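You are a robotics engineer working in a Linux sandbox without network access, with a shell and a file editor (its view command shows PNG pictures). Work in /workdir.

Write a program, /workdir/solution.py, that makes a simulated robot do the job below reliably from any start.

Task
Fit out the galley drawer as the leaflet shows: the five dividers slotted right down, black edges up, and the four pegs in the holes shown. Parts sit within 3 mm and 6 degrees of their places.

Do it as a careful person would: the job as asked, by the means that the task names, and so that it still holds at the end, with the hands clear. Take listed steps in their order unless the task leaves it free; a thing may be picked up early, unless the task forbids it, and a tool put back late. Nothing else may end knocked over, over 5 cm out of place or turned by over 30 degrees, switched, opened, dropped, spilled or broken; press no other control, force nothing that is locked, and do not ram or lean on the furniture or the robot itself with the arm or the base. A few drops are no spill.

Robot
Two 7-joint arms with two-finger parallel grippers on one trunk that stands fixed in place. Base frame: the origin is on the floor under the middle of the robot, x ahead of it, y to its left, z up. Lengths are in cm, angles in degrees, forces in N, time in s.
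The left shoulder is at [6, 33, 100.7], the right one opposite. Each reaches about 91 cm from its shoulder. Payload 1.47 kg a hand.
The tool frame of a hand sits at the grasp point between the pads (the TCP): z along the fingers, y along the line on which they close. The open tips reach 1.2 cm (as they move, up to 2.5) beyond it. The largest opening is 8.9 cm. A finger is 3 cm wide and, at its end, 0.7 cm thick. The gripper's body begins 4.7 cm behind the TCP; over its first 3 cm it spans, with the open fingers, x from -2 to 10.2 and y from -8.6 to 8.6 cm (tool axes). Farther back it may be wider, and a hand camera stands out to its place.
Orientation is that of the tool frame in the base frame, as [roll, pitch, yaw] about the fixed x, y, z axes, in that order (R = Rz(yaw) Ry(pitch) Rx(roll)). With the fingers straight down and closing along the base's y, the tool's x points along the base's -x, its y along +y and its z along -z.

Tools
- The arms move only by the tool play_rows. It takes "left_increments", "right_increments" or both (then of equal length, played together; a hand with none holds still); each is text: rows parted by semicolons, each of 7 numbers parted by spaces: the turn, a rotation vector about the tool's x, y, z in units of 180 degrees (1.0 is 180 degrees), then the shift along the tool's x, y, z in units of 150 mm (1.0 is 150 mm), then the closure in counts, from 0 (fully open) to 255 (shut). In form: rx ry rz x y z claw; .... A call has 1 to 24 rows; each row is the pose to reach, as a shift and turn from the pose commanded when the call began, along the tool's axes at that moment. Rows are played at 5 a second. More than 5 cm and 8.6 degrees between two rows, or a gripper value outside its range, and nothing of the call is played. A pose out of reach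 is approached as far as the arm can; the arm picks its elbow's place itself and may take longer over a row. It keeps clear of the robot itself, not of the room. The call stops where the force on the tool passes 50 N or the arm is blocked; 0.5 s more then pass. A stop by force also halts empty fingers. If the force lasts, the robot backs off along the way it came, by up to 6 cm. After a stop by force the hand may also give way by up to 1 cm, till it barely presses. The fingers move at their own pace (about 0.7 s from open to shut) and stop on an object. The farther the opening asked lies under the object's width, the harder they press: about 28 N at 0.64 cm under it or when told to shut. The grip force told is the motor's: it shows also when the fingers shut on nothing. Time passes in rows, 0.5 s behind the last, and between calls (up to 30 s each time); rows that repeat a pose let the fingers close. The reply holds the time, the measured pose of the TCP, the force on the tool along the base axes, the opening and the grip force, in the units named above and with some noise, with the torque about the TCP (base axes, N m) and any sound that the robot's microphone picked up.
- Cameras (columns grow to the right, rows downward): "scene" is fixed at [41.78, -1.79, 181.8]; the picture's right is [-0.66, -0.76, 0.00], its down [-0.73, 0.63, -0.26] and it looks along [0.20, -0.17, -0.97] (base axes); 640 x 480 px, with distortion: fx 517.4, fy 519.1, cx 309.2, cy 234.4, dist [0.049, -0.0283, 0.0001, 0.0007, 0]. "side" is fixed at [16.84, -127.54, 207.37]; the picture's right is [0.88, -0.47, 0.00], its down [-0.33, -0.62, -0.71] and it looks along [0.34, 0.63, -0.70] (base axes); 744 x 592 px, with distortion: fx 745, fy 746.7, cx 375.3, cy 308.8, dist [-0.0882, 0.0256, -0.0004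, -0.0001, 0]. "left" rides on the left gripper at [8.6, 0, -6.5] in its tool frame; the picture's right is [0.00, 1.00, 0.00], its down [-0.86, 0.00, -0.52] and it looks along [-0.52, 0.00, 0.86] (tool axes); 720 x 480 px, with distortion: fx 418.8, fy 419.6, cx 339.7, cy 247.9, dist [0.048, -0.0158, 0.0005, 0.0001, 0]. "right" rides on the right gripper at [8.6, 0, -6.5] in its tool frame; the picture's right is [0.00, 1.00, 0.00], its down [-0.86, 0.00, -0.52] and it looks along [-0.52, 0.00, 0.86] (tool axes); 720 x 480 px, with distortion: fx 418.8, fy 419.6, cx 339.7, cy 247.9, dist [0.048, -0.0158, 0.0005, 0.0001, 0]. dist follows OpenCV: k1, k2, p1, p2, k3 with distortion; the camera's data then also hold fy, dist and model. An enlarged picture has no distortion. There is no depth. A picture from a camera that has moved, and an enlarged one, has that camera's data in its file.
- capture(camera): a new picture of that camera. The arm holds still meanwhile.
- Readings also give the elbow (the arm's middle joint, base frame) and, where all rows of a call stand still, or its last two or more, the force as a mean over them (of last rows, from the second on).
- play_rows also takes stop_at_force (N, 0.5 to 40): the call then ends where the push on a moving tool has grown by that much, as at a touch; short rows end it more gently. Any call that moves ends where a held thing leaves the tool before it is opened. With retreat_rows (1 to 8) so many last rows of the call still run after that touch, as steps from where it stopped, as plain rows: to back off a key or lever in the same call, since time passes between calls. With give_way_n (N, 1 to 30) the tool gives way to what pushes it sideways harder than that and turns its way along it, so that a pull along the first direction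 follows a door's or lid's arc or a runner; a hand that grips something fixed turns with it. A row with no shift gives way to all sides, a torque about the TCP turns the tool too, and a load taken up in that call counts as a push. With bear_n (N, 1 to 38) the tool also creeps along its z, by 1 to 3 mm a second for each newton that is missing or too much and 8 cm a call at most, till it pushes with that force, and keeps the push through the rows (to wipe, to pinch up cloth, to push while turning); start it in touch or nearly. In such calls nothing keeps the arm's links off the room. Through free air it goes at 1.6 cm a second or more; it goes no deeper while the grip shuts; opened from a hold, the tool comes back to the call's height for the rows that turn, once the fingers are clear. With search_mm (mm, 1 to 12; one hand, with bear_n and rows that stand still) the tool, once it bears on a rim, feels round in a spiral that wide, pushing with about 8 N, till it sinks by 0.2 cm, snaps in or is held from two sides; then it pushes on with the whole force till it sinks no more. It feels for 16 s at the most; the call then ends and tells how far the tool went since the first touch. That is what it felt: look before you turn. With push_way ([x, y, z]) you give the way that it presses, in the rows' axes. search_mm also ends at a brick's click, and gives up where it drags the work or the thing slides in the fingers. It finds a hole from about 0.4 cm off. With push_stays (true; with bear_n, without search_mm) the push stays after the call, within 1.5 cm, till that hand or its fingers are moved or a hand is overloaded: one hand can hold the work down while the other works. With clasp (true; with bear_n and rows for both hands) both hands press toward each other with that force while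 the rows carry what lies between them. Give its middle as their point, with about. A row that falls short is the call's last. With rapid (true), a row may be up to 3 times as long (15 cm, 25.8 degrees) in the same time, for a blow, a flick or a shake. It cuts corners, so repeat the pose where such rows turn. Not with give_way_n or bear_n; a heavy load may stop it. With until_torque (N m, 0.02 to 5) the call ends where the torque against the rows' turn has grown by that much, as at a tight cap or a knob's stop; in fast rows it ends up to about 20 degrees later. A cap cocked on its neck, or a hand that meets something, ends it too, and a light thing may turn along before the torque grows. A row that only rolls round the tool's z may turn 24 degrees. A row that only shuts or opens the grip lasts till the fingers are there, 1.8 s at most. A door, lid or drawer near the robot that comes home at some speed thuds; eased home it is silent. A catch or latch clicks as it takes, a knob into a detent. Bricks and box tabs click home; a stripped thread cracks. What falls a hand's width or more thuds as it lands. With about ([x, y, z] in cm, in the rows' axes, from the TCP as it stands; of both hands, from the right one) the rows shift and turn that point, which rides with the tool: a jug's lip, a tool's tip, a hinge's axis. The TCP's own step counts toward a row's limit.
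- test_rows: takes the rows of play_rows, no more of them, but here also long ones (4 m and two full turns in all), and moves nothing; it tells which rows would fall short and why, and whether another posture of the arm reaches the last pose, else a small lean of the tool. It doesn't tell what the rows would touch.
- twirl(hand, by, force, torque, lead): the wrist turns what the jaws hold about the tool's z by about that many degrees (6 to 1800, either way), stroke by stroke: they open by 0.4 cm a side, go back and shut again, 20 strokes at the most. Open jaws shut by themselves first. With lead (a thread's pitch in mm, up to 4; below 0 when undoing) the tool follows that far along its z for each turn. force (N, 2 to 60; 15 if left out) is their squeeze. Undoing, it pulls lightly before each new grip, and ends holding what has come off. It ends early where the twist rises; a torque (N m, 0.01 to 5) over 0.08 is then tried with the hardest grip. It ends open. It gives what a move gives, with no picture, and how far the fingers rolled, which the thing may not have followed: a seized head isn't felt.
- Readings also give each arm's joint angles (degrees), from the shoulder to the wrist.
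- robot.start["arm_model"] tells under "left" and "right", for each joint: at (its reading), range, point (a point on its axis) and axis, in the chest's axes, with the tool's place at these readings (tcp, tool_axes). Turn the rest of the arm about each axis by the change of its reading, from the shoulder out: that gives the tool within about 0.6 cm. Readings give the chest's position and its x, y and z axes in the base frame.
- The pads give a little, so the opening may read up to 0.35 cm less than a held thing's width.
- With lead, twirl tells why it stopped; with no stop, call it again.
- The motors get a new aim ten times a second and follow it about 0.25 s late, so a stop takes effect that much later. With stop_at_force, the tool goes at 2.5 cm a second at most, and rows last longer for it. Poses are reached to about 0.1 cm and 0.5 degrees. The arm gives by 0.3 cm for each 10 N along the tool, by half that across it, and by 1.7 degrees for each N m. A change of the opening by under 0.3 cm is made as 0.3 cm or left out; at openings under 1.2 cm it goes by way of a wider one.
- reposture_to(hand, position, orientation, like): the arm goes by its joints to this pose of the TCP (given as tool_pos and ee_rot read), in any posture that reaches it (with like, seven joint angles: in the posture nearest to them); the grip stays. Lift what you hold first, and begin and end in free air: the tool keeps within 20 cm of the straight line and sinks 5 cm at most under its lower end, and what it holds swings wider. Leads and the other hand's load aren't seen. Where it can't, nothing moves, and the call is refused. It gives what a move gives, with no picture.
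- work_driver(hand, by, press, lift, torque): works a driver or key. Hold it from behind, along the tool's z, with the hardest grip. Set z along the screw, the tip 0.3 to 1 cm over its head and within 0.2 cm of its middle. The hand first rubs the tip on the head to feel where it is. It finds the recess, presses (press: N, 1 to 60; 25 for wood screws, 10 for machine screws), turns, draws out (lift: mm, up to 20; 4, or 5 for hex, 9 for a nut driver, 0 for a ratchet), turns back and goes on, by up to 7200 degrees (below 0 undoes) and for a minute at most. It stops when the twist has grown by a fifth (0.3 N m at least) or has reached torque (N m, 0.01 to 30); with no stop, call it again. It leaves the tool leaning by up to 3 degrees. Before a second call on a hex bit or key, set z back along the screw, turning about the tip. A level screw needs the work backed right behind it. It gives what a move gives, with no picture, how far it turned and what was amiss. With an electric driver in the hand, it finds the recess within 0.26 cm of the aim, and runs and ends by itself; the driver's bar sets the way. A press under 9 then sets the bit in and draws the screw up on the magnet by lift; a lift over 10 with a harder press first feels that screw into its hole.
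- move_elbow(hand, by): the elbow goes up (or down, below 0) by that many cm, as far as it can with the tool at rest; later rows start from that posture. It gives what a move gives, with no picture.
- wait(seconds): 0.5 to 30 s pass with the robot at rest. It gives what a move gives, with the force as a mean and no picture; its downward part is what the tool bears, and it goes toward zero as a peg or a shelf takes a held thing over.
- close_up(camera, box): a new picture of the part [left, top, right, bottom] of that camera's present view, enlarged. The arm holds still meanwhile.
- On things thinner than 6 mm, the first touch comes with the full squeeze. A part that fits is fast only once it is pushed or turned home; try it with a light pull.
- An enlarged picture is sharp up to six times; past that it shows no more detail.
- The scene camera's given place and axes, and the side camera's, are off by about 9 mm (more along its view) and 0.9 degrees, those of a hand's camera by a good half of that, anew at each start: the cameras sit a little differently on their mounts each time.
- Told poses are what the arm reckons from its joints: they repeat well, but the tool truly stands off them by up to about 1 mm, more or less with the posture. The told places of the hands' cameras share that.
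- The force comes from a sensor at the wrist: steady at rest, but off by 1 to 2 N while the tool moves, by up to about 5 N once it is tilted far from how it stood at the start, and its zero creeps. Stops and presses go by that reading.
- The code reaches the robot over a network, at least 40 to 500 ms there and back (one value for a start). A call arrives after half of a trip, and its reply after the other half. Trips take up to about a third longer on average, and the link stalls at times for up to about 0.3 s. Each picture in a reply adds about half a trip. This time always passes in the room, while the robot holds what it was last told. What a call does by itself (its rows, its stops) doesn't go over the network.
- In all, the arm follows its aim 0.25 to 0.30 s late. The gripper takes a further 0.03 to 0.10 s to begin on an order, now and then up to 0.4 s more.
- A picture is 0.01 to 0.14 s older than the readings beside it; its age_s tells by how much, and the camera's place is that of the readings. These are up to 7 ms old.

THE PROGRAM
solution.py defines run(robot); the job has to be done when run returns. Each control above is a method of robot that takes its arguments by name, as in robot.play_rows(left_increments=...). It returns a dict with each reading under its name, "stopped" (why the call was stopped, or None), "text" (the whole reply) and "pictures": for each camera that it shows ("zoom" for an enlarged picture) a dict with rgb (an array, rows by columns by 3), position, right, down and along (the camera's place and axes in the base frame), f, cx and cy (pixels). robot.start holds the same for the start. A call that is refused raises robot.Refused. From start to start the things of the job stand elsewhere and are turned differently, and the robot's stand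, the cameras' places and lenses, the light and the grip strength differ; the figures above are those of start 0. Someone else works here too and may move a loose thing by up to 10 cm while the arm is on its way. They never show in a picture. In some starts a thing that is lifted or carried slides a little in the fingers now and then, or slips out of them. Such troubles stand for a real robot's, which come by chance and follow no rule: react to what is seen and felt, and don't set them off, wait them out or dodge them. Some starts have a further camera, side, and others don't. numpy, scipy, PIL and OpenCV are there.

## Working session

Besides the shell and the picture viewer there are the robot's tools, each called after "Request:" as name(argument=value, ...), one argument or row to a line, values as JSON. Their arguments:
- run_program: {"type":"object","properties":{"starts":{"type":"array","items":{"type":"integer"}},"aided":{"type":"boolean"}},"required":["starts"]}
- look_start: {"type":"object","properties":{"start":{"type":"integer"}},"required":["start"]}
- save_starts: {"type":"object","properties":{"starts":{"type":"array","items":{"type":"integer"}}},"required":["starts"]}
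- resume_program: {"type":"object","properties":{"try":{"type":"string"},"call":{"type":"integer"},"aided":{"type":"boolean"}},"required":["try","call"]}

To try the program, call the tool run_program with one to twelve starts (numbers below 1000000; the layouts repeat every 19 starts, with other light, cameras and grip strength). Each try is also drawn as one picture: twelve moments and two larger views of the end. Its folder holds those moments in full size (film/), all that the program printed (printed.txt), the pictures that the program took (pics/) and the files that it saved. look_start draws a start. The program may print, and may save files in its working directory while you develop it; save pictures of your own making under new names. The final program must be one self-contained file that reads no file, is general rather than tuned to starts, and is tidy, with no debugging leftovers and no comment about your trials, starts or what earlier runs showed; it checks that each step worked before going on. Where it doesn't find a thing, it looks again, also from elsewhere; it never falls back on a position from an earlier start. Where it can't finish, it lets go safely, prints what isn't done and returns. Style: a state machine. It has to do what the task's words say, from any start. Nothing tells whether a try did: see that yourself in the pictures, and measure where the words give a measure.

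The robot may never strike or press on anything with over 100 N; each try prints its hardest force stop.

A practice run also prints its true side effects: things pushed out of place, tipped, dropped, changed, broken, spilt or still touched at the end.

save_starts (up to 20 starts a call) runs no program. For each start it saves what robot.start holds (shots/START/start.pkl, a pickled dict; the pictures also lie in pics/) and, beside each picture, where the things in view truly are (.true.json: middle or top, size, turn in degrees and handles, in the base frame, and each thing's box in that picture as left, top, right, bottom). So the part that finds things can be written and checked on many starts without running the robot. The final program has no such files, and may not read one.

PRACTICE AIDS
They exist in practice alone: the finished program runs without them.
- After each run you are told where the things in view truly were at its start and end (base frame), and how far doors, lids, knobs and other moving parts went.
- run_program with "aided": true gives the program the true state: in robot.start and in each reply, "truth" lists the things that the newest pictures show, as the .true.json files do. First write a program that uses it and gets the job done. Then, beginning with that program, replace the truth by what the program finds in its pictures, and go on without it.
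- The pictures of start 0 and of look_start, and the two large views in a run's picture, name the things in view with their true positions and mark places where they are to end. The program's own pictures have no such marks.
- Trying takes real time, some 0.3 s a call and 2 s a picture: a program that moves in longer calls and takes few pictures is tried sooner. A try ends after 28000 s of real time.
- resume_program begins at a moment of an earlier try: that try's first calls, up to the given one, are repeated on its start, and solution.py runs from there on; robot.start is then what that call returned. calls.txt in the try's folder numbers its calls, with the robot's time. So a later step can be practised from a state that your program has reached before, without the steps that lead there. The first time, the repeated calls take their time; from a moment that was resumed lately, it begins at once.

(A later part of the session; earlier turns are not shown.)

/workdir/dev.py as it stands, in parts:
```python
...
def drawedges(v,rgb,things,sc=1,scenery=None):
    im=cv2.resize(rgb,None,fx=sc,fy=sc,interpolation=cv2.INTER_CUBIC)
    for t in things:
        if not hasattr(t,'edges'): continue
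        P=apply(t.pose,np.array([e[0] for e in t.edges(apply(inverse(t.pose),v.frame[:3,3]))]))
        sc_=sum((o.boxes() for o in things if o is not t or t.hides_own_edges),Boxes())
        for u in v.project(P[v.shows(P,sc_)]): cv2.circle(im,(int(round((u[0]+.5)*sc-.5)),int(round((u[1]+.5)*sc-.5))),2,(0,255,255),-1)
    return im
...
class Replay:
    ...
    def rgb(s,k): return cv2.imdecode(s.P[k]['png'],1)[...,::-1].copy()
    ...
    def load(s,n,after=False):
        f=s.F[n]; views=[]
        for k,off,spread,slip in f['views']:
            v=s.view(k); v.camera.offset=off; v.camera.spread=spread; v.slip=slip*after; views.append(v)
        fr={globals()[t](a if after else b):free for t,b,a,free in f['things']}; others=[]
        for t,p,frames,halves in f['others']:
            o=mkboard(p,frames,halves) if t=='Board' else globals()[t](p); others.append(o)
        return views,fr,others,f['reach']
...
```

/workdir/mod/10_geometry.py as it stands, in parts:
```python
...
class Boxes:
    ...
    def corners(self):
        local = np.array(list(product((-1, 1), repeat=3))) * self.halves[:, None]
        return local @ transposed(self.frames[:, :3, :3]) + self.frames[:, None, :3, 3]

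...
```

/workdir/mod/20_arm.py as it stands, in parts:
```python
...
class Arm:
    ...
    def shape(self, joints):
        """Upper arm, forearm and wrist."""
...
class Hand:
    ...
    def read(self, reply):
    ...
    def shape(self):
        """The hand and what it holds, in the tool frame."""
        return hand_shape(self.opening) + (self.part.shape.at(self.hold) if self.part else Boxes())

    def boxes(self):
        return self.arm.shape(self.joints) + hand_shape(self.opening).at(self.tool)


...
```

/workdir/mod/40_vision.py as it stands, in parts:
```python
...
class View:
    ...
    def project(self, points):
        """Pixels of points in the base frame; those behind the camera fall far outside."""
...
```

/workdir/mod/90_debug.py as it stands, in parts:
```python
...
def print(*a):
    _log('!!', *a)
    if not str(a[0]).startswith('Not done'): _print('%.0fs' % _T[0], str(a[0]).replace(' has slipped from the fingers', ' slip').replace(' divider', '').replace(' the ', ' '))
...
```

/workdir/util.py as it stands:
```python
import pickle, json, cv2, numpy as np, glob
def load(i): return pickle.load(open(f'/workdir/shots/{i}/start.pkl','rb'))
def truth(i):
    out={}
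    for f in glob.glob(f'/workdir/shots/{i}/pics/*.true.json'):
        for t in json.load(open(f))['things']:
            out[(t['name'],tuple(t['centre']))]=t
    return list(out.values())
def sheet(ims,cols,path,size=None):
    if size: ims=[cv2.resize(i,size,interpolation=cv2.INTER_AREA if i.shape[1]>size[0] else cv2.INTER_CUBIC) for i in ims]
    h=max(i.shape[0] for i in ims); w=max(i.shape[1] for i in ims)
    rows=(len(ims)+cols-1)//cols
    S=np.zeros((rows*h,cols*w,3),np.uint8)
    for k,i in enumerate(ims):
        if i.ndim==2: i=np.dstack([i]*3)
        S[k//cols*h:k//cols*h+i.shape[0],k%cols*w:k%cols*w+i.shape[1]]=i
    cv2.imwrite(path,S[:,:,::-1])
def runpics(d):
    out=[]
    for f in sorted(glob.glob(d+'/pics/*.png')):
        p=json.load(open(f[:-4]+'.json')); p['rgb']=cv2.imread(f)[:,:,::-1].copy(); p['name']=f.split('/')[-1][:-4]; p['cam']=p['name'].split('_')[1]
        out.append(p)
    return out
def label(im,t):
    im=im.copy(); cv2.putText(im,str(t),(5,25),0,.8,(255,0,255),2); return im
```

```bash
cd /workdir && cat mod/40_vision.py; cat dev.py
```

```text
# --------------------------------------------------------------------------------------- vision

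class Camera:
    """What is known of the error in a camera's told pose, as a twist in its own frame."""

    def __init__(self, name):
        self.name = name
        self.tolerance = np.repeat((0.5, 0.5) if name in HANDS else (0.9, 0.8), 3)
        self.wobble = np.repeat((0.05, 0.08) if name in HANDS else (0.01, 0.01), 3)
        self.forget()

    def forget(self):
        self.offset, self.spread = np.zeros(6), np.diag(self.tolerance ** 2)


class View:
    """One picture, with the boxes of the robot as it stood."""

    STEPS = {"red": 0.12, "blue": 0.1, "warm": 0.05, "rust": 0.08, "light": 0.15}

    def __init__(self, camera, picture, robot_shape):
        self.camera, self.robot_shape = camera, robot_shape
        axes = np.column_stack([picture[key] for key in ("right", "down", "along")])
        self.told = pose(Rotation.from_matrix(axes).as_matrix(), picture["position"])
        self.slip = np.zeros(6)
        self.focal = np.array([picture["f"], picture.get("fy", picture["f"])])
        self.centre = np.array([picture["cx"], picture["cy"]]) - 0.5
        self.distortion = picture.get("dist", np.zeros(5))
        rgb = picture["rgb"].astype(np.float32)
        self.size = np.array(rgb.shape[1::-1])
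        self.explained = np.zeros(rgb.shape[:2], np.uint8)
        red, green, blue = np.moveaxis(np.log(cv2.GaussianBlur(rgb, (0, 0), 0.7) + 10), 2, 0)
        self.channels = {"red": rgb[..., 0] / 255, "blue": rgb[..., 2] / 255,
                         "light": np.log(rgb.mean(2) + 10), "warm": (red - blue) / 3,
                         "orange": red - 0.6 * green - 0.4 * blue,
                         "rust": (rgb[..., 0] - 1.2 * rgb[..., 1]) / 128}

    @property
    def frame(self):
        return self.told @ twist(self.camera.offset + self.slip)

    def project(self, points):
        """Pixels of points in the base frame; those behind the camera fall far outside."""
        local = apply(inverse(self.frame), points)
        x, y = np.moveaxis(local[..., :2] / np.maximum(local[..., 2:], 1e-3), -1, 0)
        k1, k2, p1, p2, k3 = self.distortion
        r = np.minimum(x * x + y * y, 1.5)
        gain = 1 + r * (k1 + r * (k2 + r * k3))
        bent = [x * gain + 2 * p1 * x * y + p2 * (r + 2 * x * x),
                y * gain + 2 * p2 * x * y + p1 * (r + 2 * y * y)]
        return np.where(local[..., 2:] > 1, np.stack(bent, -1) * self.focal + self.centre, -1e4)

    def fresh(self, pixels):
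        """Which pixels are in the picture and not yet explained."""
        column, row = np.moveaxis(np.clip(pixels.round(), 0, self.size - 1).astype(int), -1, 0)
        return ((pixels > 4) & (pixels < self.size - 5)).all(-1) & (self.explained[row, column] == 0)

    def shows(self, points, scenery):
        return (self.fresh(self.project(points))
                & ~(scenery + self.robot_shape).hide(self.frame[:3, 3], points))

    def cover(self, corners):
        """A mask of the pixels that boxes with these corners cover."""
        mask = np.zeros_like(self.explained)
        for pixels in self.project(corners):
            if abs(pixels).max() < 9000:
                cv2.fillConvexPoly(mask, cv2.convexHull(pixels.round().astype(np.int32)), 1)
        return mask

    def explain(self, things):
        """Marks the edges of known things, and all of the leaflet, as telling nothing new."""
        self.explained[:] = 0
        points = joined(things).edge_points(100)
        points = points[self.shows(points, joined(things))]
        radii = 1 + 0.22 * self.focal[0] / length(points - self.frame[:3, 3], axis=1)
        self.explained = self.cover(joined(t for t in things if type(t) is Leaflet).corners())
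        for pixel, radius in zip(self.project(points).round().astype(int).tolist(), radii):
            cv2.circle(self.explained, pixel, round(radius), 1, -1)

    def values(self, channel, pixels):
        return map_coordinates(self.channels[channel], [pixels[..., 1], pixels[..., 0]],
                               order=1, mode="nearest")

    def segments(self):
        """The straight edges in the picture, each as the rays through its ends."""
        grey = np.clip(np.exp(self.channels["light"]) - 10, 0, 255).astype(np.uint8)
        ends = cv2.createLineSegmentDetector().detect(grey)[0].reshape(-1, 2, 2)
        fresh = self.fresh(np.linspace(ends[:, 0], ends[:, 1], 9)).mean(0) > 0.5
        ends = ends[fresh & (length(ends[:, 0] - ends[:, 1], axis=1) > 18)]
        flat = cv2.undistortPoints((ends.reshape(-1, 1, 2) - self.centre) / self.focal, np.eye(3),
                                   np.array(self.distortion, float)).reshape(-1, 2, 2)
        return unit(np.insert(flat, 2, 1, axis=2) @ self.frame[:3, :3].T)

    def contrast(self, ends):
        """For lines in space, given by their ends: how plainly an edge runs along them, -1 to 2."""
        pixels = self.project(np.linspace(ends[..., 0, :], ends[..., 1, :], 10))
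        across = 1.5 * unit(pixels[-1] - pixels[0])[..., ::-1] * (-1, 1)
        steps = self.values("light", pixels + across) - self.values("light", pixels - across)
        fresh = self.fresh(pixels)
        return 3 * abs((np.tanh(steps / 0.12) * fresh).mean(0)) - fresh.mean(0)

    def visible_edges(self, thing, scenery):
        samples = thing.edges(apply(inverse(thing.pose), self.frame[:3, 3]))
        edges = Edges(*map(np.array, zip(*samples)))
        shown = self.shows(apply(thing.pose, edges.point), scenery)
        return Edges(*(field[shown] for field in edges))

    def support(self, edges, poses, width):
        """For each pose of a thing, a soft count of its edge samples that lie on a step."""
        sight = apply(inverse(poses[0]), self.frame[:3, 3]) - edges.point
        across = unit(np.cross(sight, edges.along))
        across *= (np.sign(dot(across, edges.rise))
                   * np.maximum(width, 1.2 * length(sight, axis=1) / self.focal[0]))[:, None]
        total = np.zeros(len(poses))
        for channel in set(edges.channel):
            i = edges.channel == channel
            high, low = (self.values(channel, self.project(apply(poses, edges.point[i] + way)))
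                         for way in (across[i], -across[i]))
            steps = np.tanh((high - low) / self.STEPS[channel])
            total += (1.5 * abs(steps) - 0.5 if channel == "light" else steps).sum(1)
        return total

    def find_edges(self, thing, scenery, reach):
        """Searches across each visible edge sample, `reach` cm to both sides, for its step."""
        local, along, rise, channels = self.visible_edges(thing, scenery)
        points = apply(thing.pose, local)
        pixels = self.project(points)
        along = unit(self.project(apply(thing.pose, local + 0.01 * along)) - pixels)
        across = along[:, ::-1] * (-1, 1)
        rising = self.project(apply(thing.pose, local + 0.01 * rise)) - pixels
        across *= np.sign(dot(across, rising))[:, None]
        scale = self.focal[0] / apply(inverse(self.frame), points)[:, 2]
        radius = np.maximum(reach * scale, 1.5)
        ticks = np.arange(-24, 25) * np.maximum(radius / 20, 0.4)[:, None]
        profiles = np.zeros(ticks.shape)
        for channel, aside in product(set(channels), (-1, 0, 1)):
            i = channels == channel
            spots = (pixels[i] + aside * along[i])[:, None] + ticks[i, :, None] * across[i, None]
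            profiles[i] += self.values(channel, spots) / 3
        slope = gaussian_filter1d(profiles, 2, axis=1, order=1)
        slope[channels == "light"] = abs(slope[channels == "light"]) / 2
        peaks = (slope[:, 1:-1] >= slope[:, :-2]) & (slope[:, 1:-1] > slope[:, 2:])
        worth = peaks * slope[:, 1:-1] * np.exp(-0.5 * (ticks[:, 1:-1] / radius[:, None]) ** 2)
        rows, best = np.arange(len(points)), worth.argmax(1) + 1
        before, top, after = (slope[rows, best + k] for k in (-1, 0, 1))
        fraction = 0.5 * (before - after) / np.minimum(before - 2 * top + after, -1e-9)
        miss = ticks[rows, best] + np.clip(fraction, -1, 1) * ticks[:, 25]
        found = (worth[rows, best - 1] > 0.002) & (top > 0.004)
        return Sighting(self, thing, len(points), local[found],
                        (pixels + miss[:, None] * across)[found], across[found],
                        np.hypot(0.35, 0.012 * scale[found]), radius[found])


class Sighting(namedtuple("Sighting", "view thing expected points pixels across noise radius")):
    """The edge points of one thing that were found in one view."""

    def errors(self):
        pixels = self.view.project(apply(self.thing.pose, self.points))
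        return dot(pixels - self.pixels, self.across)

    def agreeing(self):
        return int((abs(self.errors()) < 2 * self.noise).sum())

    def slopes(self, pivot):
        """How the errors change with a twist of the camera, and with one of the thing."""
        points, frame = apply(self.thing.pose, self.points), self.view.frame
        seen = apply(inverse(frame), points)
        pull = self.across * self.view.focal
        pull = np.c_[pull, -dot(pull, seen[:, :2]) / seen[:, 2]] / seen[:, 2:]
        push = pull @ frame[:3, :3].T @ pivot[:3, :3]
        return (-np.c_[pull, np.radians(np.cross(seen, pull))],
                np.c_[push, np.radians(np.cross(apply(inverse(pivot), points), push))])


def fit(views, freedoms, others=(), reach=0.8, calibrate=False):
    """Moves the things in `freedoms` till their edges agree with the views.

    `others` only hide edges. With `calibrate` the cameras' offsets are solved for as well.
    Returns each thing's agreement with the views.
    """
    things = list(freedoms)
    cameras = list({view.camera.name: view.camera for view in views}.values()) * calibrate
    block = {key: slice(6 * k, 6 * k + 6) for k, key in enumerate(things + views + cameras)}
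    starts = {thing: thing.pose for thing in things}
    state, prior = np.zeros(6 * len(block)), np.zeros((6 * len(block),) * 2)
    for thing, (_, tolerance) in freedoms.items():
        prior[block[thing], block[thing]] = np.diag(tolerance ** -2.0)
    for view in views:
        spread = np.diag(view.camera.wobble ** 2) + view.camera.spread * (not calibrate)
        state[block[view]], prior[block[view], block[view]] = view.slip, inverse(spread)
    for camera in cameras:
        state[block[camera]] = camera.offset
        prior[block[camera], block[camera]] = np.diag(camera.tolerance ** -2.0)

    for radius in np.geomspace(reach, 0.06, 5):
        sightings = [view.find_edges(thing, thing.screens([*things, *others]), radius)
                     for view, thing in product(views, things)]
        for softness in (1, 0.6, 0.35, 0.2):
            normal, gradient = prior.copy(), prior @ state
            for seen in sightings:
                errors, slopes = seen.errors(), np.zeros((len(seen.points), len(state)))
                by_camera, slopes[:, block[seen.thing]] = seen.slopes(freedoms[seen.thing][0])
                for key in [seen.view] + [seen.view.camera] * calibrate:
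                    slopes[:, block[key]] = by_camera
                limit = np.maximum(softness * seen.radius, seen.noise)
                weighted = slopes.T / seen.noise ** 2 / (1 + (errors / limit) ** 2) ** 2
                normal += weighted @ slopes
                gradient += weighted @ errors
            state = state - np.linalg.solve(normal, gradient)
            for thing, (pivot, _) in freedoms.items():
                thing.pose = pivot @ twist(state[block[thing]]) @ inverse(pivot) @ starts[thing]
            for view in views:
                view.slip = state[block[view]]
            for camera in cameras:
                camera.offset = state[block[camera]]
    for camera in cameras:
        camera.spread = 4 * inverse(normal)[block[camera], block[camera]]
    agreement = {}
    for thing in things:
        mine = [seen for seen in sightings if seen.thing is thing]
        counts = np.array([(seen.agreeing(), seen.expected) for seen in mine])
        agreement[thing] = Agreement(*counts.sum(0),
                                     (counts[:, 0] > np.maximum(counts[:, 1] / 2, 5)).sum())
    return agreement


class Agreement(namedtuple("Agreement", "count expected views")):
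    """How many of a thing's visible edge samples lie on edges, and in how many views most do."""

    @property
    def share(self):
        return self.count / max(self.expected, 1)

    @property
    def good(self):
        return self.share > 0.55 and self.count >= 12

    @property
    def worth(self):
        return self.count * (2 - 1 / max(self.share, 0.1))


def snap(views, thing, freedom, others=()):
    """Moves a thing, within its freedom, to where most edge samples lie on steps; tells how many."""
    (pivot, tolerance), random = freedom, np.random.default_rng(0)
    edges = [view.visible_edges(thing, thing.screens(others)) for view in views]
    best = np.zeros((1, 6))
    for count, spread, width in ((1500, 1, 0.3), (400, 0.35, 0.25), (300, 0.12, 0.15)):
        trials = np.r_[best, best[random.integers(len(best), size=count)]
                       + random.normal(size=(count, 6)) * tolerance * spread]
        poses = pivot @ twist(trials) @ inverse(pivot) @ thing.pose
        scores = (sum(view.support(mine, poses, width) for view, mine in zip(views, edges))
                  - ((trials / tolerance) ** 2).sum(1))
        best = trials[np.argsort(-scores)[:10]]
    thing.pose = poses[scores.argmax()]
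    return scores.max()


def measure(views, thing, others=(), reach=0.25):
    """Finds the pose of a thing that stands near where it is supposed to."""
    snap(views, thing, thing.freedom(), others)
    thing.agreement = fit(views, {thing: thing.freedom()}, others, reach)[thing]
    return thing.agreement


class Scan:
    """Looks for patterns all over the table, in views laid onto level planes."""

    CELL = 0.3
    XS, YS = np.arange(46, 112, CELL), np.arange(-72, 72, CELL)

    def __init__(self, views, table, scenery):
        self.views, self.table, self.scenery, self.planes = views, table, scenery, {}

    def cue(self, name, height):
        """How dark, pale or orange each cell is against its surroundings, from 0 to 1."""
        if (name, height) not in self.planes:
            grid = np.stack(np.meshgrid(self.XS, self.YS, [self.table + height], indexing="ij"), -1)
            total, count = 0, 0
            for view in self.views:
                pixels = view.project(grid[:, :, 0]).astype(np.float32)
                boxes = (self.scenery + view.robot_shape).corners()
                higher = boxes[boxes[..., 2].max(1) > self.table + height + 0.1]
                shown = cv2.remap(1 - view.cover(higher), pixels, None, cv2.INTER_NEAREST)
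                channel = view.channels[{"dark": "light", "pale": "warm", "orange": "orange"}[name]]
                plane = cv2.remap(channel, pixels, None, cv2.INTER_LINEAR,
                                  borderMode=cv2.BORDER_REPLICATE)
                wood = np.percentile(plane[shown > 0], 70) if shown.any() else 1
                if name == "dark":
                    plane = cv2.morphologyEx(plane, cv2.MORPH_BLACKHAT, np.ones((9, 9))) / 0.9
                elif name == "pale":
                    plane = (wood - plane) / 0.15
                else:
                    plane = cv2.morphologyEx(np.maximum(plane, wood), cv2.MORPH_TOPHAT,
                                             np.ones((15, 15))) / 0.13
                total, count = total + np.clip(plane, 0, 1) * shown, count + shown
            self.planes[name, height] = (total / np.maximum(count, min(2, len(self.views)))).astype(np.float32)
        return self.planes[name, height]

    def candidates(self, kind, stances, most, least=0.3):
        """The likeliest places for a kind of thing, the best first."""
        shape, border, options = (len(self.XS), len(self.YS)), 90, []
        best, which = np.full(shape, -1, np.float32), np.zeros(shape, int)
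        for stance in stances:
            planes = {(cue, z): np.pad(self.cue(cue, z), border)
                      for _, _, z, cue, _ in stance.marks}
            for turn in spin(Z, stance.turns):
                score = np.zeros(shape, np.float32)
                for x, y, z, cue, weight in stance.marks:
                    i, j = (turn[:2, :2] @ (x, y) / self.CELL).round().astype(int) + border
                    score += weight * planes[cue, z][i:i + shape[0], j:j + shape[1]]
                which[score > best] = len(options)
                best = np.maximum(best, score)
                options.append((pose(turn) @ stance.rest, stance.play))
        best = cv2.GaussianBlur(best, (0, 0), 0.6)
        found = []
        peaks = np.argwhere((best > least) & (best == cv2.dilate(best, np.ones((7, 7)))))
        for i, j in sorted(peaks, key=lambda cell: -best[tuple(cell)]):
            rest, play = options[which[i, j]]
            thing = kind(shifted(rest, (self.XS[i], self.YS[j], self.table)), play)
            if all(length(thing.position - other.position) > 1.5 for other in found):
                found.append(thing)
            if len(found) == most:
                break
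        return found


def lines_in_space(views, table, scenery, most=24):
    """The ends of straight edges above the table that several views show and nothing known has."""
    rays, found = [view.segments() for view in views], []
    for (mine, view), (theirs, other) in permutations(zip(rays, views), 2):
        eye, apart = view.frame[:3, 3], other.frame[:3, 3] - view.frame[:3, 3]
        normals = unit(np.cross(theirs[:, 0], theirs[:, 1]))
        depths = (normals @ apart) / (mine @ normals.T + 1e-9)
        heights = eye[2] + depths * mine[..., 2:] - table
        i, j = np.nonzero(((heights > 0.3) & (heights < 12) & (depths > 0)).all(1))
        ends = eye + depths[i, :, j, None] * mine[i]
        span = length(ends[:, 1] - ends[:, 0], axis=1)
        middle = ends.mean(1) - other.frame[:3, 3]
        seen = (angle_between(theirs[j], middle[:, None]).max(1)
                < angle_between(theirs[j, 0], theirs[j, 1]))
        found.append(ends[seen & (span > 4) & (span < 24) & (abs(np.diff(ends[..., 2])[:, 0]) < 0.6 * span)])
    ends = np.concatenate(found)
    ends = ends[(abs(ends.mean(1)[:, :2] - (78, 0)) < (30, 70)).all(1)]
    scores = sum(view.contrast(ends) for view in views) * np.sqrt(length(ends[:, 1] - ends[:, 0], axis=1))
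    ends = ends[np.argsort(-scores)[:4000]]
    points = np.linspace(ends[:, 0], ends[:, 1], 5).reshape(-1, 3)
    gaps = Boxes.spanning(np.zeros(6)).gaps(scenery, pose(position=points), 1.0).reshape(5, -1)
    ends, lines = ends[np.median(gaps, axis=0) > 0.25], []
    while len(ends) and len(lines) < most:
        lines.append(ends[0])
        off = length(np.cross(ends - ends[0, 0], unit(ends[0, 1] - ends[0, 0])), axis=2)
        ends = ends[off.max(1) > 0.7]
    return lines


def fallen_dividers(kinds, views, table, scenery, most=8):
    """The likeliest poses of dividers that lie anyhow, built on lines that may be long edges."""
    trials = []
    for ends in lines_in_space(views, table, scenery):
        along, span = unit(ends[1] - ends[0]), length(ends[1] - ends[0])
        widths = spin(along, np.arange(0, 360, 3)) @ frame_along(along)[:, 0]
        widths = widths[ends.mean(0)[2] + 5 * widths[:, 2] > table]
        scores = sum(view.contrast(ends + 4.95 * widths[:, None]) for view in views)
        peaks = np.flatnonzero((scores >= np.roll(scores, 1)) & (scores >= np.roll(scores, -1)))
        for width, kind, up, way in product(widths[peaks[np.argsort(-scores[peaks])[:3]]], kinds,
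                                            (1, -1), (1, -1)):
            axes = frame_along(up * width, way * along)
            slack = max(kind.HALF_LENGTH - span / 2, 0) + 0.4
            if way > 0 or len(kind.alike) == 1:
                thing = kind(pose(axes, ends.mean(0) + 2.5 * width - 0.3 * axes[:, 1] * np.sign(axes[2, 1])),
                             kind.LOOSE_PLAY)
                poses = thing.pose @ pose(position=np.arange(-slack, slack, 0.3)[:, None] * X)
                support = sum(view.support(view.visible_edges(thing, scenery), poses, 0.2) for view in views)
                thing.pose = poses[support.argmax()]
                trials.append((support.max(), thing))
    return [thing for _, thing in sorted(trials, key=lambda trial: -trial[0])[:most]]


def confirm(candidates, views, known=(), reaches=(0.25,)):
    """Those candidates that the views bear out, measured and apart; the surest first."""
    def set_slips(slips):
        for view, slip in zip(views, slips):
            view.slip = slip

    def same(thing, other):
        crossing = isinstance(thing, Divider) and abs(dot(thing.pose[:3, 0], other.pose[:3, 0])) < 0.8
        return thing.boxes().gap(other.boxes()) < -0.25 and not crossing

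    trials, found = [], []
    for candidate, reach in product(candidates, reaches):
        for frame in candidate.look_alikes():
            set_slips(np.zeros((len(views), 6)))
            thing = type(candidate)(frame, candidate.play)
            measure(views, thing, known, reach)
            trials.append((thing, [view.slip for view in views]))
    set_slips(np.zeros((len(views), 6)))
    for thing, slips in sorted(trials, key=lambda trial: -trial[0].agreement.worth):
        rivals = found + [other for other in known if isinstance(other, Part)]
        if thing.agreement.good and not any(same(thing, other) for other in rivals):
            if not found:
                set_slips(slips)
            found.append(thing)
    return found


def search(kind, views, table, known=(), tries=3, reaches=(0.45, 0.8, 1.4)):
    """A large thing, wherever the views show it, or None."""
    candidates = Scan(views, table, joined(known)).candidates(kind, kind.stances, tries)
    return next(iter(confirm(candidates, views, known, reaches)), None)


def find_missing(views, table, known, hints):
    """The parts that are not among the known things: first as they usually stand, then anyhow."""
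    things = list(known)
    for usual, family in product((True, False, False), ((Cross, Comb), (Peg,))):
        kinds = [kind for kind in family if sum(type(thing) is kind for thing in things) < kind.COUNT]
        for view in views if kinds else ():
            view.explain(things)
        scan = Scan(views, table, joined(things))
        candidates = [part for part in hints if type(part) in kinds]
        for kind in kinds:
            candidates += scan.candidates(kind, kind.stances, 8)
        if Peg in kinds and not usual:
            candidates += scan.candidates(Peg, Peg.tumbles, 8)
        elif kinds and not usual:
            candidates += fallen_dividers(kinds, views, table, joined(things))
        for part in confirm(candidates, views, things):
            if (part.agreement.views > 1 and part.agreement.share > (0.7 if usual else 0.6)
                    and sum(type(thing) is type(part) for thing in things) < part.COUNT):
                things.append(part)
    return things[len(known):]


def read_peg_holes(view, leaflet):
    """The holes that hold pegs in the leaflet's drawing from above, or None if it isn't clear."""
    def warmth(spots, shift):
        x, y = np.moveaxis(np.array(spots, float) * 0.341 + shift, -1, 0)
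        points = apply(leaflet.pose @ Leaflet.SHEET, np.stack([0 * x, -13.56 - x, 7.0 + y], -1))
        return view.values("warm", view.project(points))

    holes = np.array(Drawer.HOLES)
    walls = [(-16.6, y) for y in range(-9, 10, 2)] + [(x, 11.4) for x in range(-15, -4)]
    floor = list(product((-15.2, -11.75, -8.25, -4.8), (-9.8, -6, -2, 2, 6, 9.8)))
    shift = max(product(np.arange(-1, 1, 0.04), repeat=2), key=lambda shift: (
        warmth(holes, shift).mean() + warmth(walls, shift).mean() - 2 * warmth(floor, shift).mean()))
    filled = warmth(holes[:, None] + 0.75 * ring(12)[:, :2], shift).mean(1)
    order = np.argsort(-filled)
    if filled[order[3]] - filled[order[4]] < max(0.04, filled[order[4]] - filled[order[-1]]):
        return None
    return sorted((Drawer.HOLES[k] for k in order[:4]), key=lambda hole: (-hole[1], hole[0]))


import sys,glob
sys.path.insert(0,'/workdir')
from util import *
for _f in sorted(glob.glob('/workdir/mod/[0-8]*.py')): exec(compile(open(_f).read(),_f,'exec'))
np.set_printoptions(precision=2,suppress=True,linewidth=160)
def pin(p,P):
    d=np.asarray(P)-p['position']; z=np.maximum(d@np.array(p['along']),.5)
    return np.stack([p['f']*(d@np.array(p['right']))/z+p['cx'],p['f']*(d@np.array(p['down']))/z+p['cy']],-1)
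def drawboxes(im,p,B,col=(0,255,0)):
    for c in B.corners():
        u=np.clip(pin(p,c),-5000,5000).round().astype(int)
        for i in range(8):
            for b in(1,2,4):
                if not i&b: cv2.line(im,tuple(map(int,u[i])),tuple(map(int,u[i|b])),col,1,cv2.LINE_AA)
    return im
def yaw_of(T): return np.degrees(np.arctan2(T[1,0],T[0,0]))
def drawedges(v,rgb,things,sc=1,scenery=None):
    im=cv2.resize(rgb,None,fx=sc,fy=sc,interpolation=cv2.INTER_CUBIC)
    for t in things:
        if not hasattr(t,'edges'): continue
        P=apply(t.pose,np.array([e[0] for e in t.edges(apply(inverse(t.pose),v.frame[:3,3]))]))
        sc_=sum((o.boxes() for o in things if o is not t or t.hides_own_edges),Boxes())
        for u in v.project(P[v.shows(P,sc_)]): cv2.circle(im,(int(round((u[0]+.5)*sc-.5)),int(round((u[1]+.5)*sc-.5))),2,(0,255,255),-1)
    return im
def robot_shape(s):
    B=Boxes()
    for h in HANDS:
        a=Arm(s,h); q=s[h+'_joint angles']; B=B+a.shape(q)+hand_shape(s[h+'_grip_width']).at(a.tool(q))
    return B
def true_drawer(t):
    R=spin(Z,t['yaw']); return pose(R,np.r_[t['centre'][:2],74]+1.05*R[:,1])
Seat_=namedtuple('Seat_','kind frame')
def true_world(i):
    s=load(i); tr=truth(i); w=World(); w.drawer=Drawer(true_drawer([t for t in tr if t['name']=='galley drawer'][0]))
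    for t in tr:
        if t['name']=='cross divider': w.parts.append(Cross(pose(spin(Z,t['yaw']),t['centre'])))
        if t['name']=='comb divider': w.parts.append(Comb(pose(spin(Z,t['yaw']),t['centre'])))
        if t['name']=='bowl peg':
            R=spin(Z,t['yaw']+90)@spin(Y,90) if t['tilt']>45 else np.eye(3)
            w.parts.append(Peg(pose(R,t['centre'])))
    for kind,off,hl,hw in((Cross,0,12.5,7.5),(Comb,-3,11.5,8)):
        g=[p for p in w.parts if type(p) is kind]; R=g[0].pose[:3,:3]; c=np.mean([p.position for p in g],0); c[2]=74
        w.boards.append(Board(pose(R,c),kind))
    v=View(Camera('scene'),s['pictures']['scene'],robot_shape(s)); d=search(Drawer,[v],74); l=search(Leaflet,[v],74,[d],12,[1.5]) or Scan([v],74,d.boxes()).candidates(Leaflet,Leaflet.stances,1)[0]
    fit([v],{d:d.freedom(),l:l.freedom()}); l.pose=w.drawer.pose@inverse(d.pose)@l.pose; w.leaflet=l
    return s,w

# ---- replay of logged runs
class Replay:
    def __init__(s,run,start='*'):
        s.dir=glob.glob('/workdir/runs/%03d_start%s'%(run,start))[0]; s.P,s.F=pickle.load(open(s.dir+'/fits.pkl','rb')); s.cams={}
    def rgb(s,k): return cv2.imdecode(s.P[k]['png'],1)[...,::-1].copy()
    def view(s,k):
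        p=s.P[k]; c=s.cams.setdefault(p['cam'],Camera(p['cam'])); v=View(c,dict(p,rgb=s.rgb(k)),Boxes(*p['shape'])); v.index=k; return v
    def load(s,n,after=False):
        f=s.F[n]; views=[]
        for k,off,spread,slip in f['views']:
            v=s.view(k); v.camera.offset=off; v.camera.spread=spread; v.slip=slip*after; views.append(v)
        fr={globals()[t](a if after else b):free for t,b,a,free in f['things']}; others=[]
        for t,p,frames,halves in f['others']:
            o=mkboard(p,frames,halves) if t=='Board' else globals()[t](p); others.append(o)
        return views,fr,others,f['reach']
    def draw(s,views,things,others,path,cols=2,size=(720,480),crop=None):
        ims=[]
        for v in views:
            im=drawedges(v,s.rgb(v.index),list(things)+list(others),2)
            if crop is not None:
                u=v.project(crop)*2; lo=np.clip(u.min(0)-40,0,v.size*2-50).astype(int); hi=np.clip(u.max(0)+40,lo+50,v.size*2).astype(int); im=im[lo[1]:hi[1],lo[0]:hi[0]]
            k=min(size[0]/im.shape[1],size[1]/im.shape[0]); im=cv2.resize(im,None,fx=k,fy=k,interpolation=cv2.INTER_AREA if k<1 else cv2.INTER_CUBIC)
            ims.append(label(im,'%d %s'%(v.index,v.camera.name)))
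        sheet(ims,cols,path)
    def recal(s):
        views,fr,others,reach=s.load(0,True); d=list(fr)[0]
        for c in s.cams.values(): c.spread=np.diag(c.tolerance**2)
        fit(views,{d:d.freedom((2,2,.25,.05,.05,5))},reach=.3,calibrate=True); return d

class Data(Replay):
    def __init__(s,run,start):
        Replay.__init__(s,run,start); s.D=pickle.load(open(s.dir+'/data.pkl','rb'))
    def case(s,n):
        d=s.D[n]; views=[s.view(k) for k in d['views']]
        for v in views: v.camera.offset,v.camera.spread=d['cams'][v.camera.name]
        things=[]
        for t,p,frames,halves,seated in d['things']:
            o=mkboard(p,frames,halves) if t=='Board' else globals()[t](p); o.seated=seated; things.append(o)
        return views,things,d
    def crop(s,v,c,cm=16,px=300):
        u=v.project(np.array([c]))[0].astype(int); r=int(v.focal[0]*cm/length(v.frame[:3,3]-c))
        im=cv2.copyMakeBorder(s.rgb(v.index),2000,2000,2000,2000,0)[2000+u[1]-r:2000+u[1]+r,2000+u[0]-r:2000+u[0]+r]
        return cv2.resize(im,(px,px),interpolation=cv2.INTER_AREA)

def mkboard(p,frames,halves):
    kind=Cross if halves[0][0]>12 else Comb
    return Board(p@pose(position=(0,3,0)) if kind is Comb and len(halves)==1 else p,kind)
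```

```bash
cd /workdir && ./st 17 3 | cut -c1-200; echo; ./lg 17 3 'did not get hold' 12 0 2
```

```text
 127.0 missing#4 11s v18-22 com[74. -22.4 76.8] t1 291/303/4 com[73.9 -17.4 76.8] t0 239/264/4 cro[77.4 32.8 76.8] t0 216/226/3 cro[76.3 37.7 76.8] t0 214/226/3 cro[75.2 42.6 76.9] t0 201/226/3 
 127.0 STATE move_drawer right None cost 3.8 tool [5. -12.15 6.49] [0. -0. -1.] W2.7 [73.9 5.8 73.9] t0
 168.4 STATE pick left cross at (10, 0) cost 1.7 tool [-1.59 0. 2.56] [0.31 -0. -0.95] W0.6 [75.2 42.6 76.9] t0
 193.7 DROP cross 1 [71.97 10.85 87.94]
 197.0 !! carry: the cross has slipped from the fingers
 272.7 missing#10 64s v31-45 com[73.9 -17.4 76.8] t1 523/539/13 com[74.1 -22.4 76.8] t1 460/467/12 cro[77.3 32.8 76.8] t0 387/411/11 cro[76.2 37.7 76.8] t0 186/201/7 cro[71.7 10.9 81.4] t19 1088/1129/
 272.7 STATE pick left cross at (10, 0) cost 1.4 tool [0.65 0. 2.5] [-0.53 -0. -0.85] W0.6 [71.7 10.9 81.4] t19
 324.5 STATE insert
 363.4 STATE pick left cross at (4, 0) cost 1.7 tool [0.39 0. 2.56] [-0.31 -0. -0.95] W0.6 [76.2 37.7 76.8] t0
 387.2 DROP cross 1 [65.2 1.97 89.93]
 389.7 !! carry: the cross has slipped from the fingers
 465.1 missing#19 85s v60-74 com[73.9 -17.4 76.7] t1 614/642/14 com[74.1 -22.4 76.8] t1 558/561/14 cro[77.3 32.8 76.8] t0 150/157/4 cro[64.6 1.1 81.1] t17 939/1065/14
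 465.1 STATE pick left cross at (4, 0) cost 1.4 tool [-0.65 0. 2.5] [0.53 -0. -0.85] W0.6 [64.6 1.1 81.1] t17
 514.6 STATE insert
 556.3 STATE pick left cross at (-2, 0) cost 1.7 tool [0.39 0. 2.56] [-0.31 -0. -0.95] W0.6 [77.3 32.8 76.8] t0
 576.9 STATE insert
 628.6 STATE pick right comb at (6.38, 3.6) cost 6.0 tool [1.2 0. 2.68] [0. -0. -1.] W0.6 [74.1 -22.4 76.8] t1
 651.5 STATE insert
 688.0 STATE pick right comb at (6.38, -3.6) cost 4.2 tool [0. 0. 2.68] [0. -0. -1.] W0.6 [73.9 -17.4 76.7] t1
 708.4 DROP comb 0 [72.74 -18.84 83.91]
 711.1 !! carry: the comb has slipped from the fingers
 788.2 missing#40 58s v115-129 com[72.8 -21.9 76.1] t89 1151/1336/14
 788.2 STATE pick right comb at (6.38, -3.6) cost 8.9 tool [-6. 2.02 -0.] [0. -1. 0.] W5.0 GRAZE [72.8 -21.9 76.1] t89
 837.2 !! pick: the right hand did not get hold of the comb
 864.0 missing#44 23s v133-137 com[73. -24. 76.2] t88 336/354/4
 864.0 STATE pick right comb at (6.38, -3.6) cost 9.0 tool [-6. 2.02 -0.] [0. -1. 0.] W5.0 GRAZE [73. -24. 76.2] t88
 907.2 STATE hand_over
 912.6 !! hand_over: no clear way for the left arm
 912.6 STATE hand_over
 916.0 !! hand_over: no clear way for the left arm
 916.0 STATE hand_over
 919.3 !! hand_over: no clear way for the left arm
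 919.3 STATE set_down
1004.7 missing#48 26s v141-155 com[60.1 -50.1 74.4] t84 956/1248/11 
1004.7 STATE pick right comb at (6.38, -3.6) cost 9.2 tool [-6. 2.02 -0.] [0. -1. 0.] W5.0 GRAZE [60.1 -50.1 74.4] t84
1050.4 !! pick: the right hand did not get hold of the comb
1077.5 missing#52 31s v159-163 
1132.7 missing#55 71s v159-169 
1207.6 missing#58 123s v159-177 
1284.2 missing#61 175s v159-185 
1284.2 !! choose: no comb can be brought to its place
1338.5 missing#64 20s v186-190 com[42.9 -45.4 80.5] t150 112/174/2
1338.5 STATE pick right comb at (6.38, -3.6) cost 8.2 tool [-3.6 -0. -2.68] [0. 0. 1.] W0.6 [42.9 -45.4 80.5] t150
1367.5 !! pick: the comb is not where it was
1389.8 missing#68 20s v194-198 com[42.7 -45.4 80.6] t150 113/171/2
1389.8 STATE pick right comb at (6.38, -3.6) cost 8.2 tool [-2.01 -0. -2.56] [-0.31 0. 0.95] W0.6 [42.7 -45.4 80.6] t150
1418.6 !! pick: the comb is not where it was
1441.6 missing#72 21s v202-206 com[42. -45.3 80.7] t150 116/171/2
1441.6 STATE pick right comb at (6.38, -3.6) cost 8.2 tool [-2.01 -0. -2.56] [-0.31 0. 0.95] W0.6 [42. -45.3 80.7] t150
1471.9 !! pick: the comb is not where it was
1494.5 missing#76 19s v210-214 com[42. -45.5 80.5] t151 117/171/2
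1494.5 STATE pick right comb at (6.38, -3.6) cost 8.2 tool [-2.01 -0. -2.56] [-0.31 0. 0.95] W0.6 [42. -45.5 80.5] t151
1524.1 !! pick: the comb is not where it was
1547.2 missing#80 19s v218-222 com[42.1 -45.5 80.5] t150 116/171/2
1547.2 STATE pick right comb at (6.38, -3.6) cost 8.2 tool [-3.6 -0. -2.68] [0. 0. 1.] W0.6 [42.1 -45.5 80.5] t150
1575.5 !! pick: the comb is not where it was
1598.6 missing#84 20s v226-230 com[41.4 -45.4 80.6] t151 118/171/2
1598.6 STATE pick right comb at (6.38, -3.6) cost 8.2 tool [-3.05 -0. -2.5] [0.53 0. 0.85] W0.6 [41.4 -45.4 80.6] t151
1629.0 !! pick: the comb is not where it was
1654.2 missing#88 9s v234-238 com[41.2 -45.3 80.7] t150 122/171/2 
1654.2 STATE pick right comb at (6.38, -3.6) cost 8.2 tool [-3.6 -0. -2.68] [0. 0. 1.] W0.6 [41.2 -45.3 80.7] t150
1673.3 !! pick: the comb is not where it was
1675.7 !! Not done: comb at (6.38, -3.6)
1675.7 !! Not done: peg at (-13.5, 4)
1675.7 !! Not done: peg at (-6.5, 4)
1675.7 !! Not done: peg at (-13.5, -4)
1675.7 !! Not done: peg at (-6.5, -4)

 788.2 STATE choose
 788.2 STATE pick right comb divider at (6.38, -3.6) in the drawer cost 8.9 tool [-6. 2.02 -0.] [0. -1. 0.] W5.0 GRAZE [72.8 -21.9 76.1] t89
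 820.0 grip right 6.4 -> 6.35 [0.1 -0.1 0.]
 821.6 repose right True [53. -37. 100.] dq 1 w 6.35
 823.3 repose right True [67. -22. 85.] dq 1 w 6.35
 823.3 repose right True [67. -22. 85.] dq 1 w 6.35
 824.5 fit#41 [130, 131, 132] comb 168/231/3 d=[-0.02 -0.05 -0.03 -1.34 0.32 -0.45]
 826.5 slide right True to [66.84 -21.13 85.2] err [0. -0.03 -0.01] rot 0.26 F [0.3 -0.3 -0.1] w 6.35 slack 9.1
 830.9 slide right True to [66.85 -21.91 78.24] err [0.02 0.04 -0.02] rot 0.24 F [0.7 -0.7 1.3] w 6.35 slack 10.2
 832.3 grip right 0 -> 0.0 [2. 3.2 6.9]
 834.3 grip right 6.4 -> 6.4 [0.2 -0.5 -0.2]
 837.2 slide right True to [66.84 -21.16 85.19] err [-0.19 -0.36 -0.56] rot 0.37 F [0.2 -0.1 -0.5] w 6.4 slack 9.3
 837.2 !! pick: the right hand did not get hold of the comb divider
--
1004.7 fit#47 [141, 142, 143, 144, 145, 146, 147, 148, 149, 150, 151, 152, 153, 154, 155] drawe 1132/1249/7 d=[0. -0.01 -0. -0. 0. -0.] cross 268/337/5 d=[0. 0.02 -0.05 0.69 -0.06 0.01] comb 208/268/6 d=[0.04 -
1004.7 missing#48 26s [141, 142, 143, 144, 145, 146, 147, 148, 149, 150, 151, 152, 153, 154, 155] com[60.1 -50.1 74.4] t84 956/1248/11 peg[80.2 -40.7 77.3] t0 715/765/12 peg[76.2 -35.3 77.4] t0 683/754/12 peg[6
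1004.7 STATE choose
1004.7 STATE pick right comb divider at (6.38, -3.6) in the drawer cost 9.2 tool [-6. 2.02 -0.] [0. -1. 0.] W5.0 GRAZE [60.1 -50.1 74.4] t84
1035.5 grip right 6.4 -> 6.4 [0.5 -0.1 0.6]
1037.6 repose right True [54. -49. 83.] dq 1 w 6.4
1038.7 fit#49 [156, 157, 158] comb 181/259/3 d=[-0.04 -0.05 -0.04 -0.2 -0.18 0.08]
1040.5 slide right True to [54.17 -49.09 83.38] err [-0.06 0.03 0.] rot 0.38 F [0.4 -0.1 0.] w 6.4 slack 21.8
1044.8 slide right True to [54.15 -49.87 76.42] err [0.12 -0.01 -0.05] rot 0.31 F [0.2 -0.2 0.2] w 6.4 slack 22.1
1046.0 grip right 0 -> 0.0 [0. -0.6 0.]
1047.3 grip right 6.4 -> 6.4 [0. -0.5 -0.1]
1050.4 slide right True to [54.11 -49.06 83.38] err [0.03 0.06 -0.02] rot 0.14 F [0.1 0.1 0.4] w 6.4 slack 21.8
1050.4 !! pick: the right hand did not get hold of the comb divider
```

```bash
cd /workdir && ./st 17 7 700 1400 | cut -c1-200; echo; ./lg 17 7 'touched something' 12 3 1
```

```text
 749.6 missing#42 15s v113-127 peg[66.7 23.3 76.6] t90 710/812/13 
 749.6 STATE pick right peg at (-13.5, 4) cost 2.6 tool [-1.08 0. 3.31] [0.77 -0. -0.64] W2.0 [66.9 -31.4 77.7] t0
 806.4 STATE insert
 823.4 !! insert: the peg touched something over the drawer
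 832.6 STATE insert
 849.6 !! insert: the peg touched something over the drawer
 857.6 STATE insert
 874.0 !! insert: the peg touched something over the drawer
 877.5 STATE set_down
 977.1 missing#58 19s v155-169 peg[67. 23.5 76.5] t90 225/252/5
 977.1 STATE pick right peg at (-13.5, 4) cost 2.5 tool [-1.08 0. 3.31] [0.77 -0. -0.64] W2.0 [60. -34.1 77.5] t0
1033.2 STATE insert
1051.2 !! insert: the peg touched something over the drawer
1063.3 STATE insert
1080.6 !! insert: the peg touched something over the drawer
1089.5 STATE insert
1107.0 !! insert: the peg touched something over the drawer
1110.5 STATE set_down
1206.8 missing#74 17s v197-211 peg[67.2 23.6 76.6] t90 189/223/5
1206.8 STATE pick right peg at (-13.5, 4) cost 2.5 tool [-1.08 0. 3.31] [0.77 -0. -0.64] W2.0 [60. -34.1 77.6] t0
1263.0 STATE insert
1280.9 !! insert: the peg touched something over the drawer
1291.0 STATE insert
1308.2 !! insert: the peg touched something over the drawer
1317.1 STATE insert
1360.4 STATE pick right peg at (-6.5, 4) cost 1.9 tool [-0.81 0. 3.55] [0.57 -0. -0.82] W2.0 [79.4 -29. 77.3] t0
1394.9 STATE insert

 806.4 repose right True [65. 22. 89.] dq 1 w 1.96
 806.4 STATE insert
 808.8 repose left True [52. 29. 93.] dq 3 w 8.89
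 811.0 repose left True [49. 23. 92.] dq 1 w 8.89
 811.0 repose left True [49. 23. 92.] dq 1 w 8.89
 813.4 fit#44 [131, 132, 133, 134] drawe 424/480/4 d=[-0. -0.01 0. -0. 0. -0.03]
 813.4 fit#45 [131, 132, 133, 134] drawe 422/480/4 d=[-0.01 0. 0. -0. 0. -0.01] peg 78/116/2 d=[0.02 -0.02 -0.13 0.07 -0.24 0.]
 819.0 slide right True to [64.71 21.86 84.08] err [0.09 -0. 0.41] rot 0.10 F [-2.3 -0.9 5.3] w 1.96 slack 2.3
 820.1 fit#46 [135, 136, 137, 138] drawe 387/435/4 d=[0.01 -0.01 0. 0. 0. 0.04]
 820.1 fit#47 [135, 136, 137, 138] drawe 387/433/4 d=[-0.01 0. 0. 0. 0. 0.01] peg 68/112/2 d=[0.03 -0.11 -0.13 -0.31 -0.27 0.01]
 823.4 STOP play_rows stopped in row 5 (right hand): the force on the tool changed by as much as was asked; the commanded pose now lies on the row's line, as far along as the tool got
 823.4 slide right False to [64.68 21.84 82.97] err [0.12 -0.01 1.53] rot 0.12 F [-0.3 -0.2 1.4] w 1.96 slack 2.4
 823.4 !! insert: the peg touched something over the drawer
 823.4 STATE recover
 824.7 slide left True to [48.69 22.88 92.93] err [0.02 -0.01 0.03] rot 0.10 F [-0.9 -0.6 0.7] w 8.89 slack 46.1
 826.8 slide right True to [64.8 21.84 87.93] err [-0.05 0. -0.04] rot 0.10 F [-0.9 -0.2 0.] w 1.96 slack 2.5
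```

```bash
cd /workdir && cat util.py | head -40; cat > tmp/v1.py <<'E'
exec(open('/workdir/dev.py').read())
R=Replay(17,3)
ims=[]
for n in (41,49):
    views,fr,others,reach=R.load(n,True)
    t=list(fr)[0]; print(t.pose)
    for v in views:
        im=drawedges(v,R.rgb(v.index),[t],2)
        u=v.project(t.boxes().corners()[0])*2; lo=np.clip(u.min(0)-120,0,v.size*2-50).astype(int); hi=np.clip(u.max(0)+120,lo+50,v.size*2).astype(int); im=im[lo[1]:hi[1],lo[0]:hi[0]]
        k=min(560/im.shape[1],420/im.shape[0]); ims.append(label(cv2.resize(im,None,fx=k,fy=k,interpolation=cv2.INTER_AREA),'%d %s'%(v.index,v.camera.name)))
sheet(ims,3,'tmp/o.png')
E
python tmp/v1.py
```

```text
import pickle, json, cv2, numpy as np, glob
def load(i): return pickle.load(open(f'/workdir/shots/{i}/start.pkl','rb'))
def truth(i):
    out={}
    for f in glob.glob(f'/workdir/shots/{i}/pics/*.true.json'):
        for t in json.load(open(f))['things']:
            out[(t['name'],tuple(t['centre']))]=t
    return list(out.values())
def sheet(ims,cols,path,size=None):
    if size: ims=[cv2.resize(i,size,interpolation=cv2.INTER_AREA if i.shape[1]>size[0] else cv2.INTER_CUBIC) for i in ims]
    h=max(i.shape[0] for i in ims); w=max(i.shape[1] for i in ims)
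    rows=(len(ims)+cols-1)//cols
    S=np.zeros((rows*h,cols*w,3),np.uint8)
    for k,i in enumerate(ims):
        if i.ndim==2: i=np.dstack([i]*3)
        S[k//cols*h:k//cols*h+i.shape[0],k%cols*w:k%cols*w+i.shape[1]]=i
    cv2.imwrite(path,S[:,:,::-1])
def runpics(d):
    out=[]
    for f in sorted(glob.glob(d+'/pics/*.png')):
        p=json.load(open(f[:-4]+'.json')); p['rgb']=cv2.imread(f)[:,:,::-1].copy(); p['name']=f.split('/')[-1][:-4]; p['cam']=p['name'].split('_')[1]
        out.append(p)
    return out
def label(im,t):
    im=im.copy(); cv2.putText(im,str(t),(5,25),0,.8,(255,0,255),2); return im
[[  1.    -0.     0.04  72.85]
 [  0.04   0.11  -0.99 -21.92]
 [ -0.     0.99   0.11  76.22]
 [  0.     0.     0.     1.  ]]
[[  1.     0.    -0.    60.15]
 [ -0.     0.11  -0.99 -50.11]
 [ -0.     0.99   0.11  74.4 ]
 [  0.     0.     0.     1.  ]]
```

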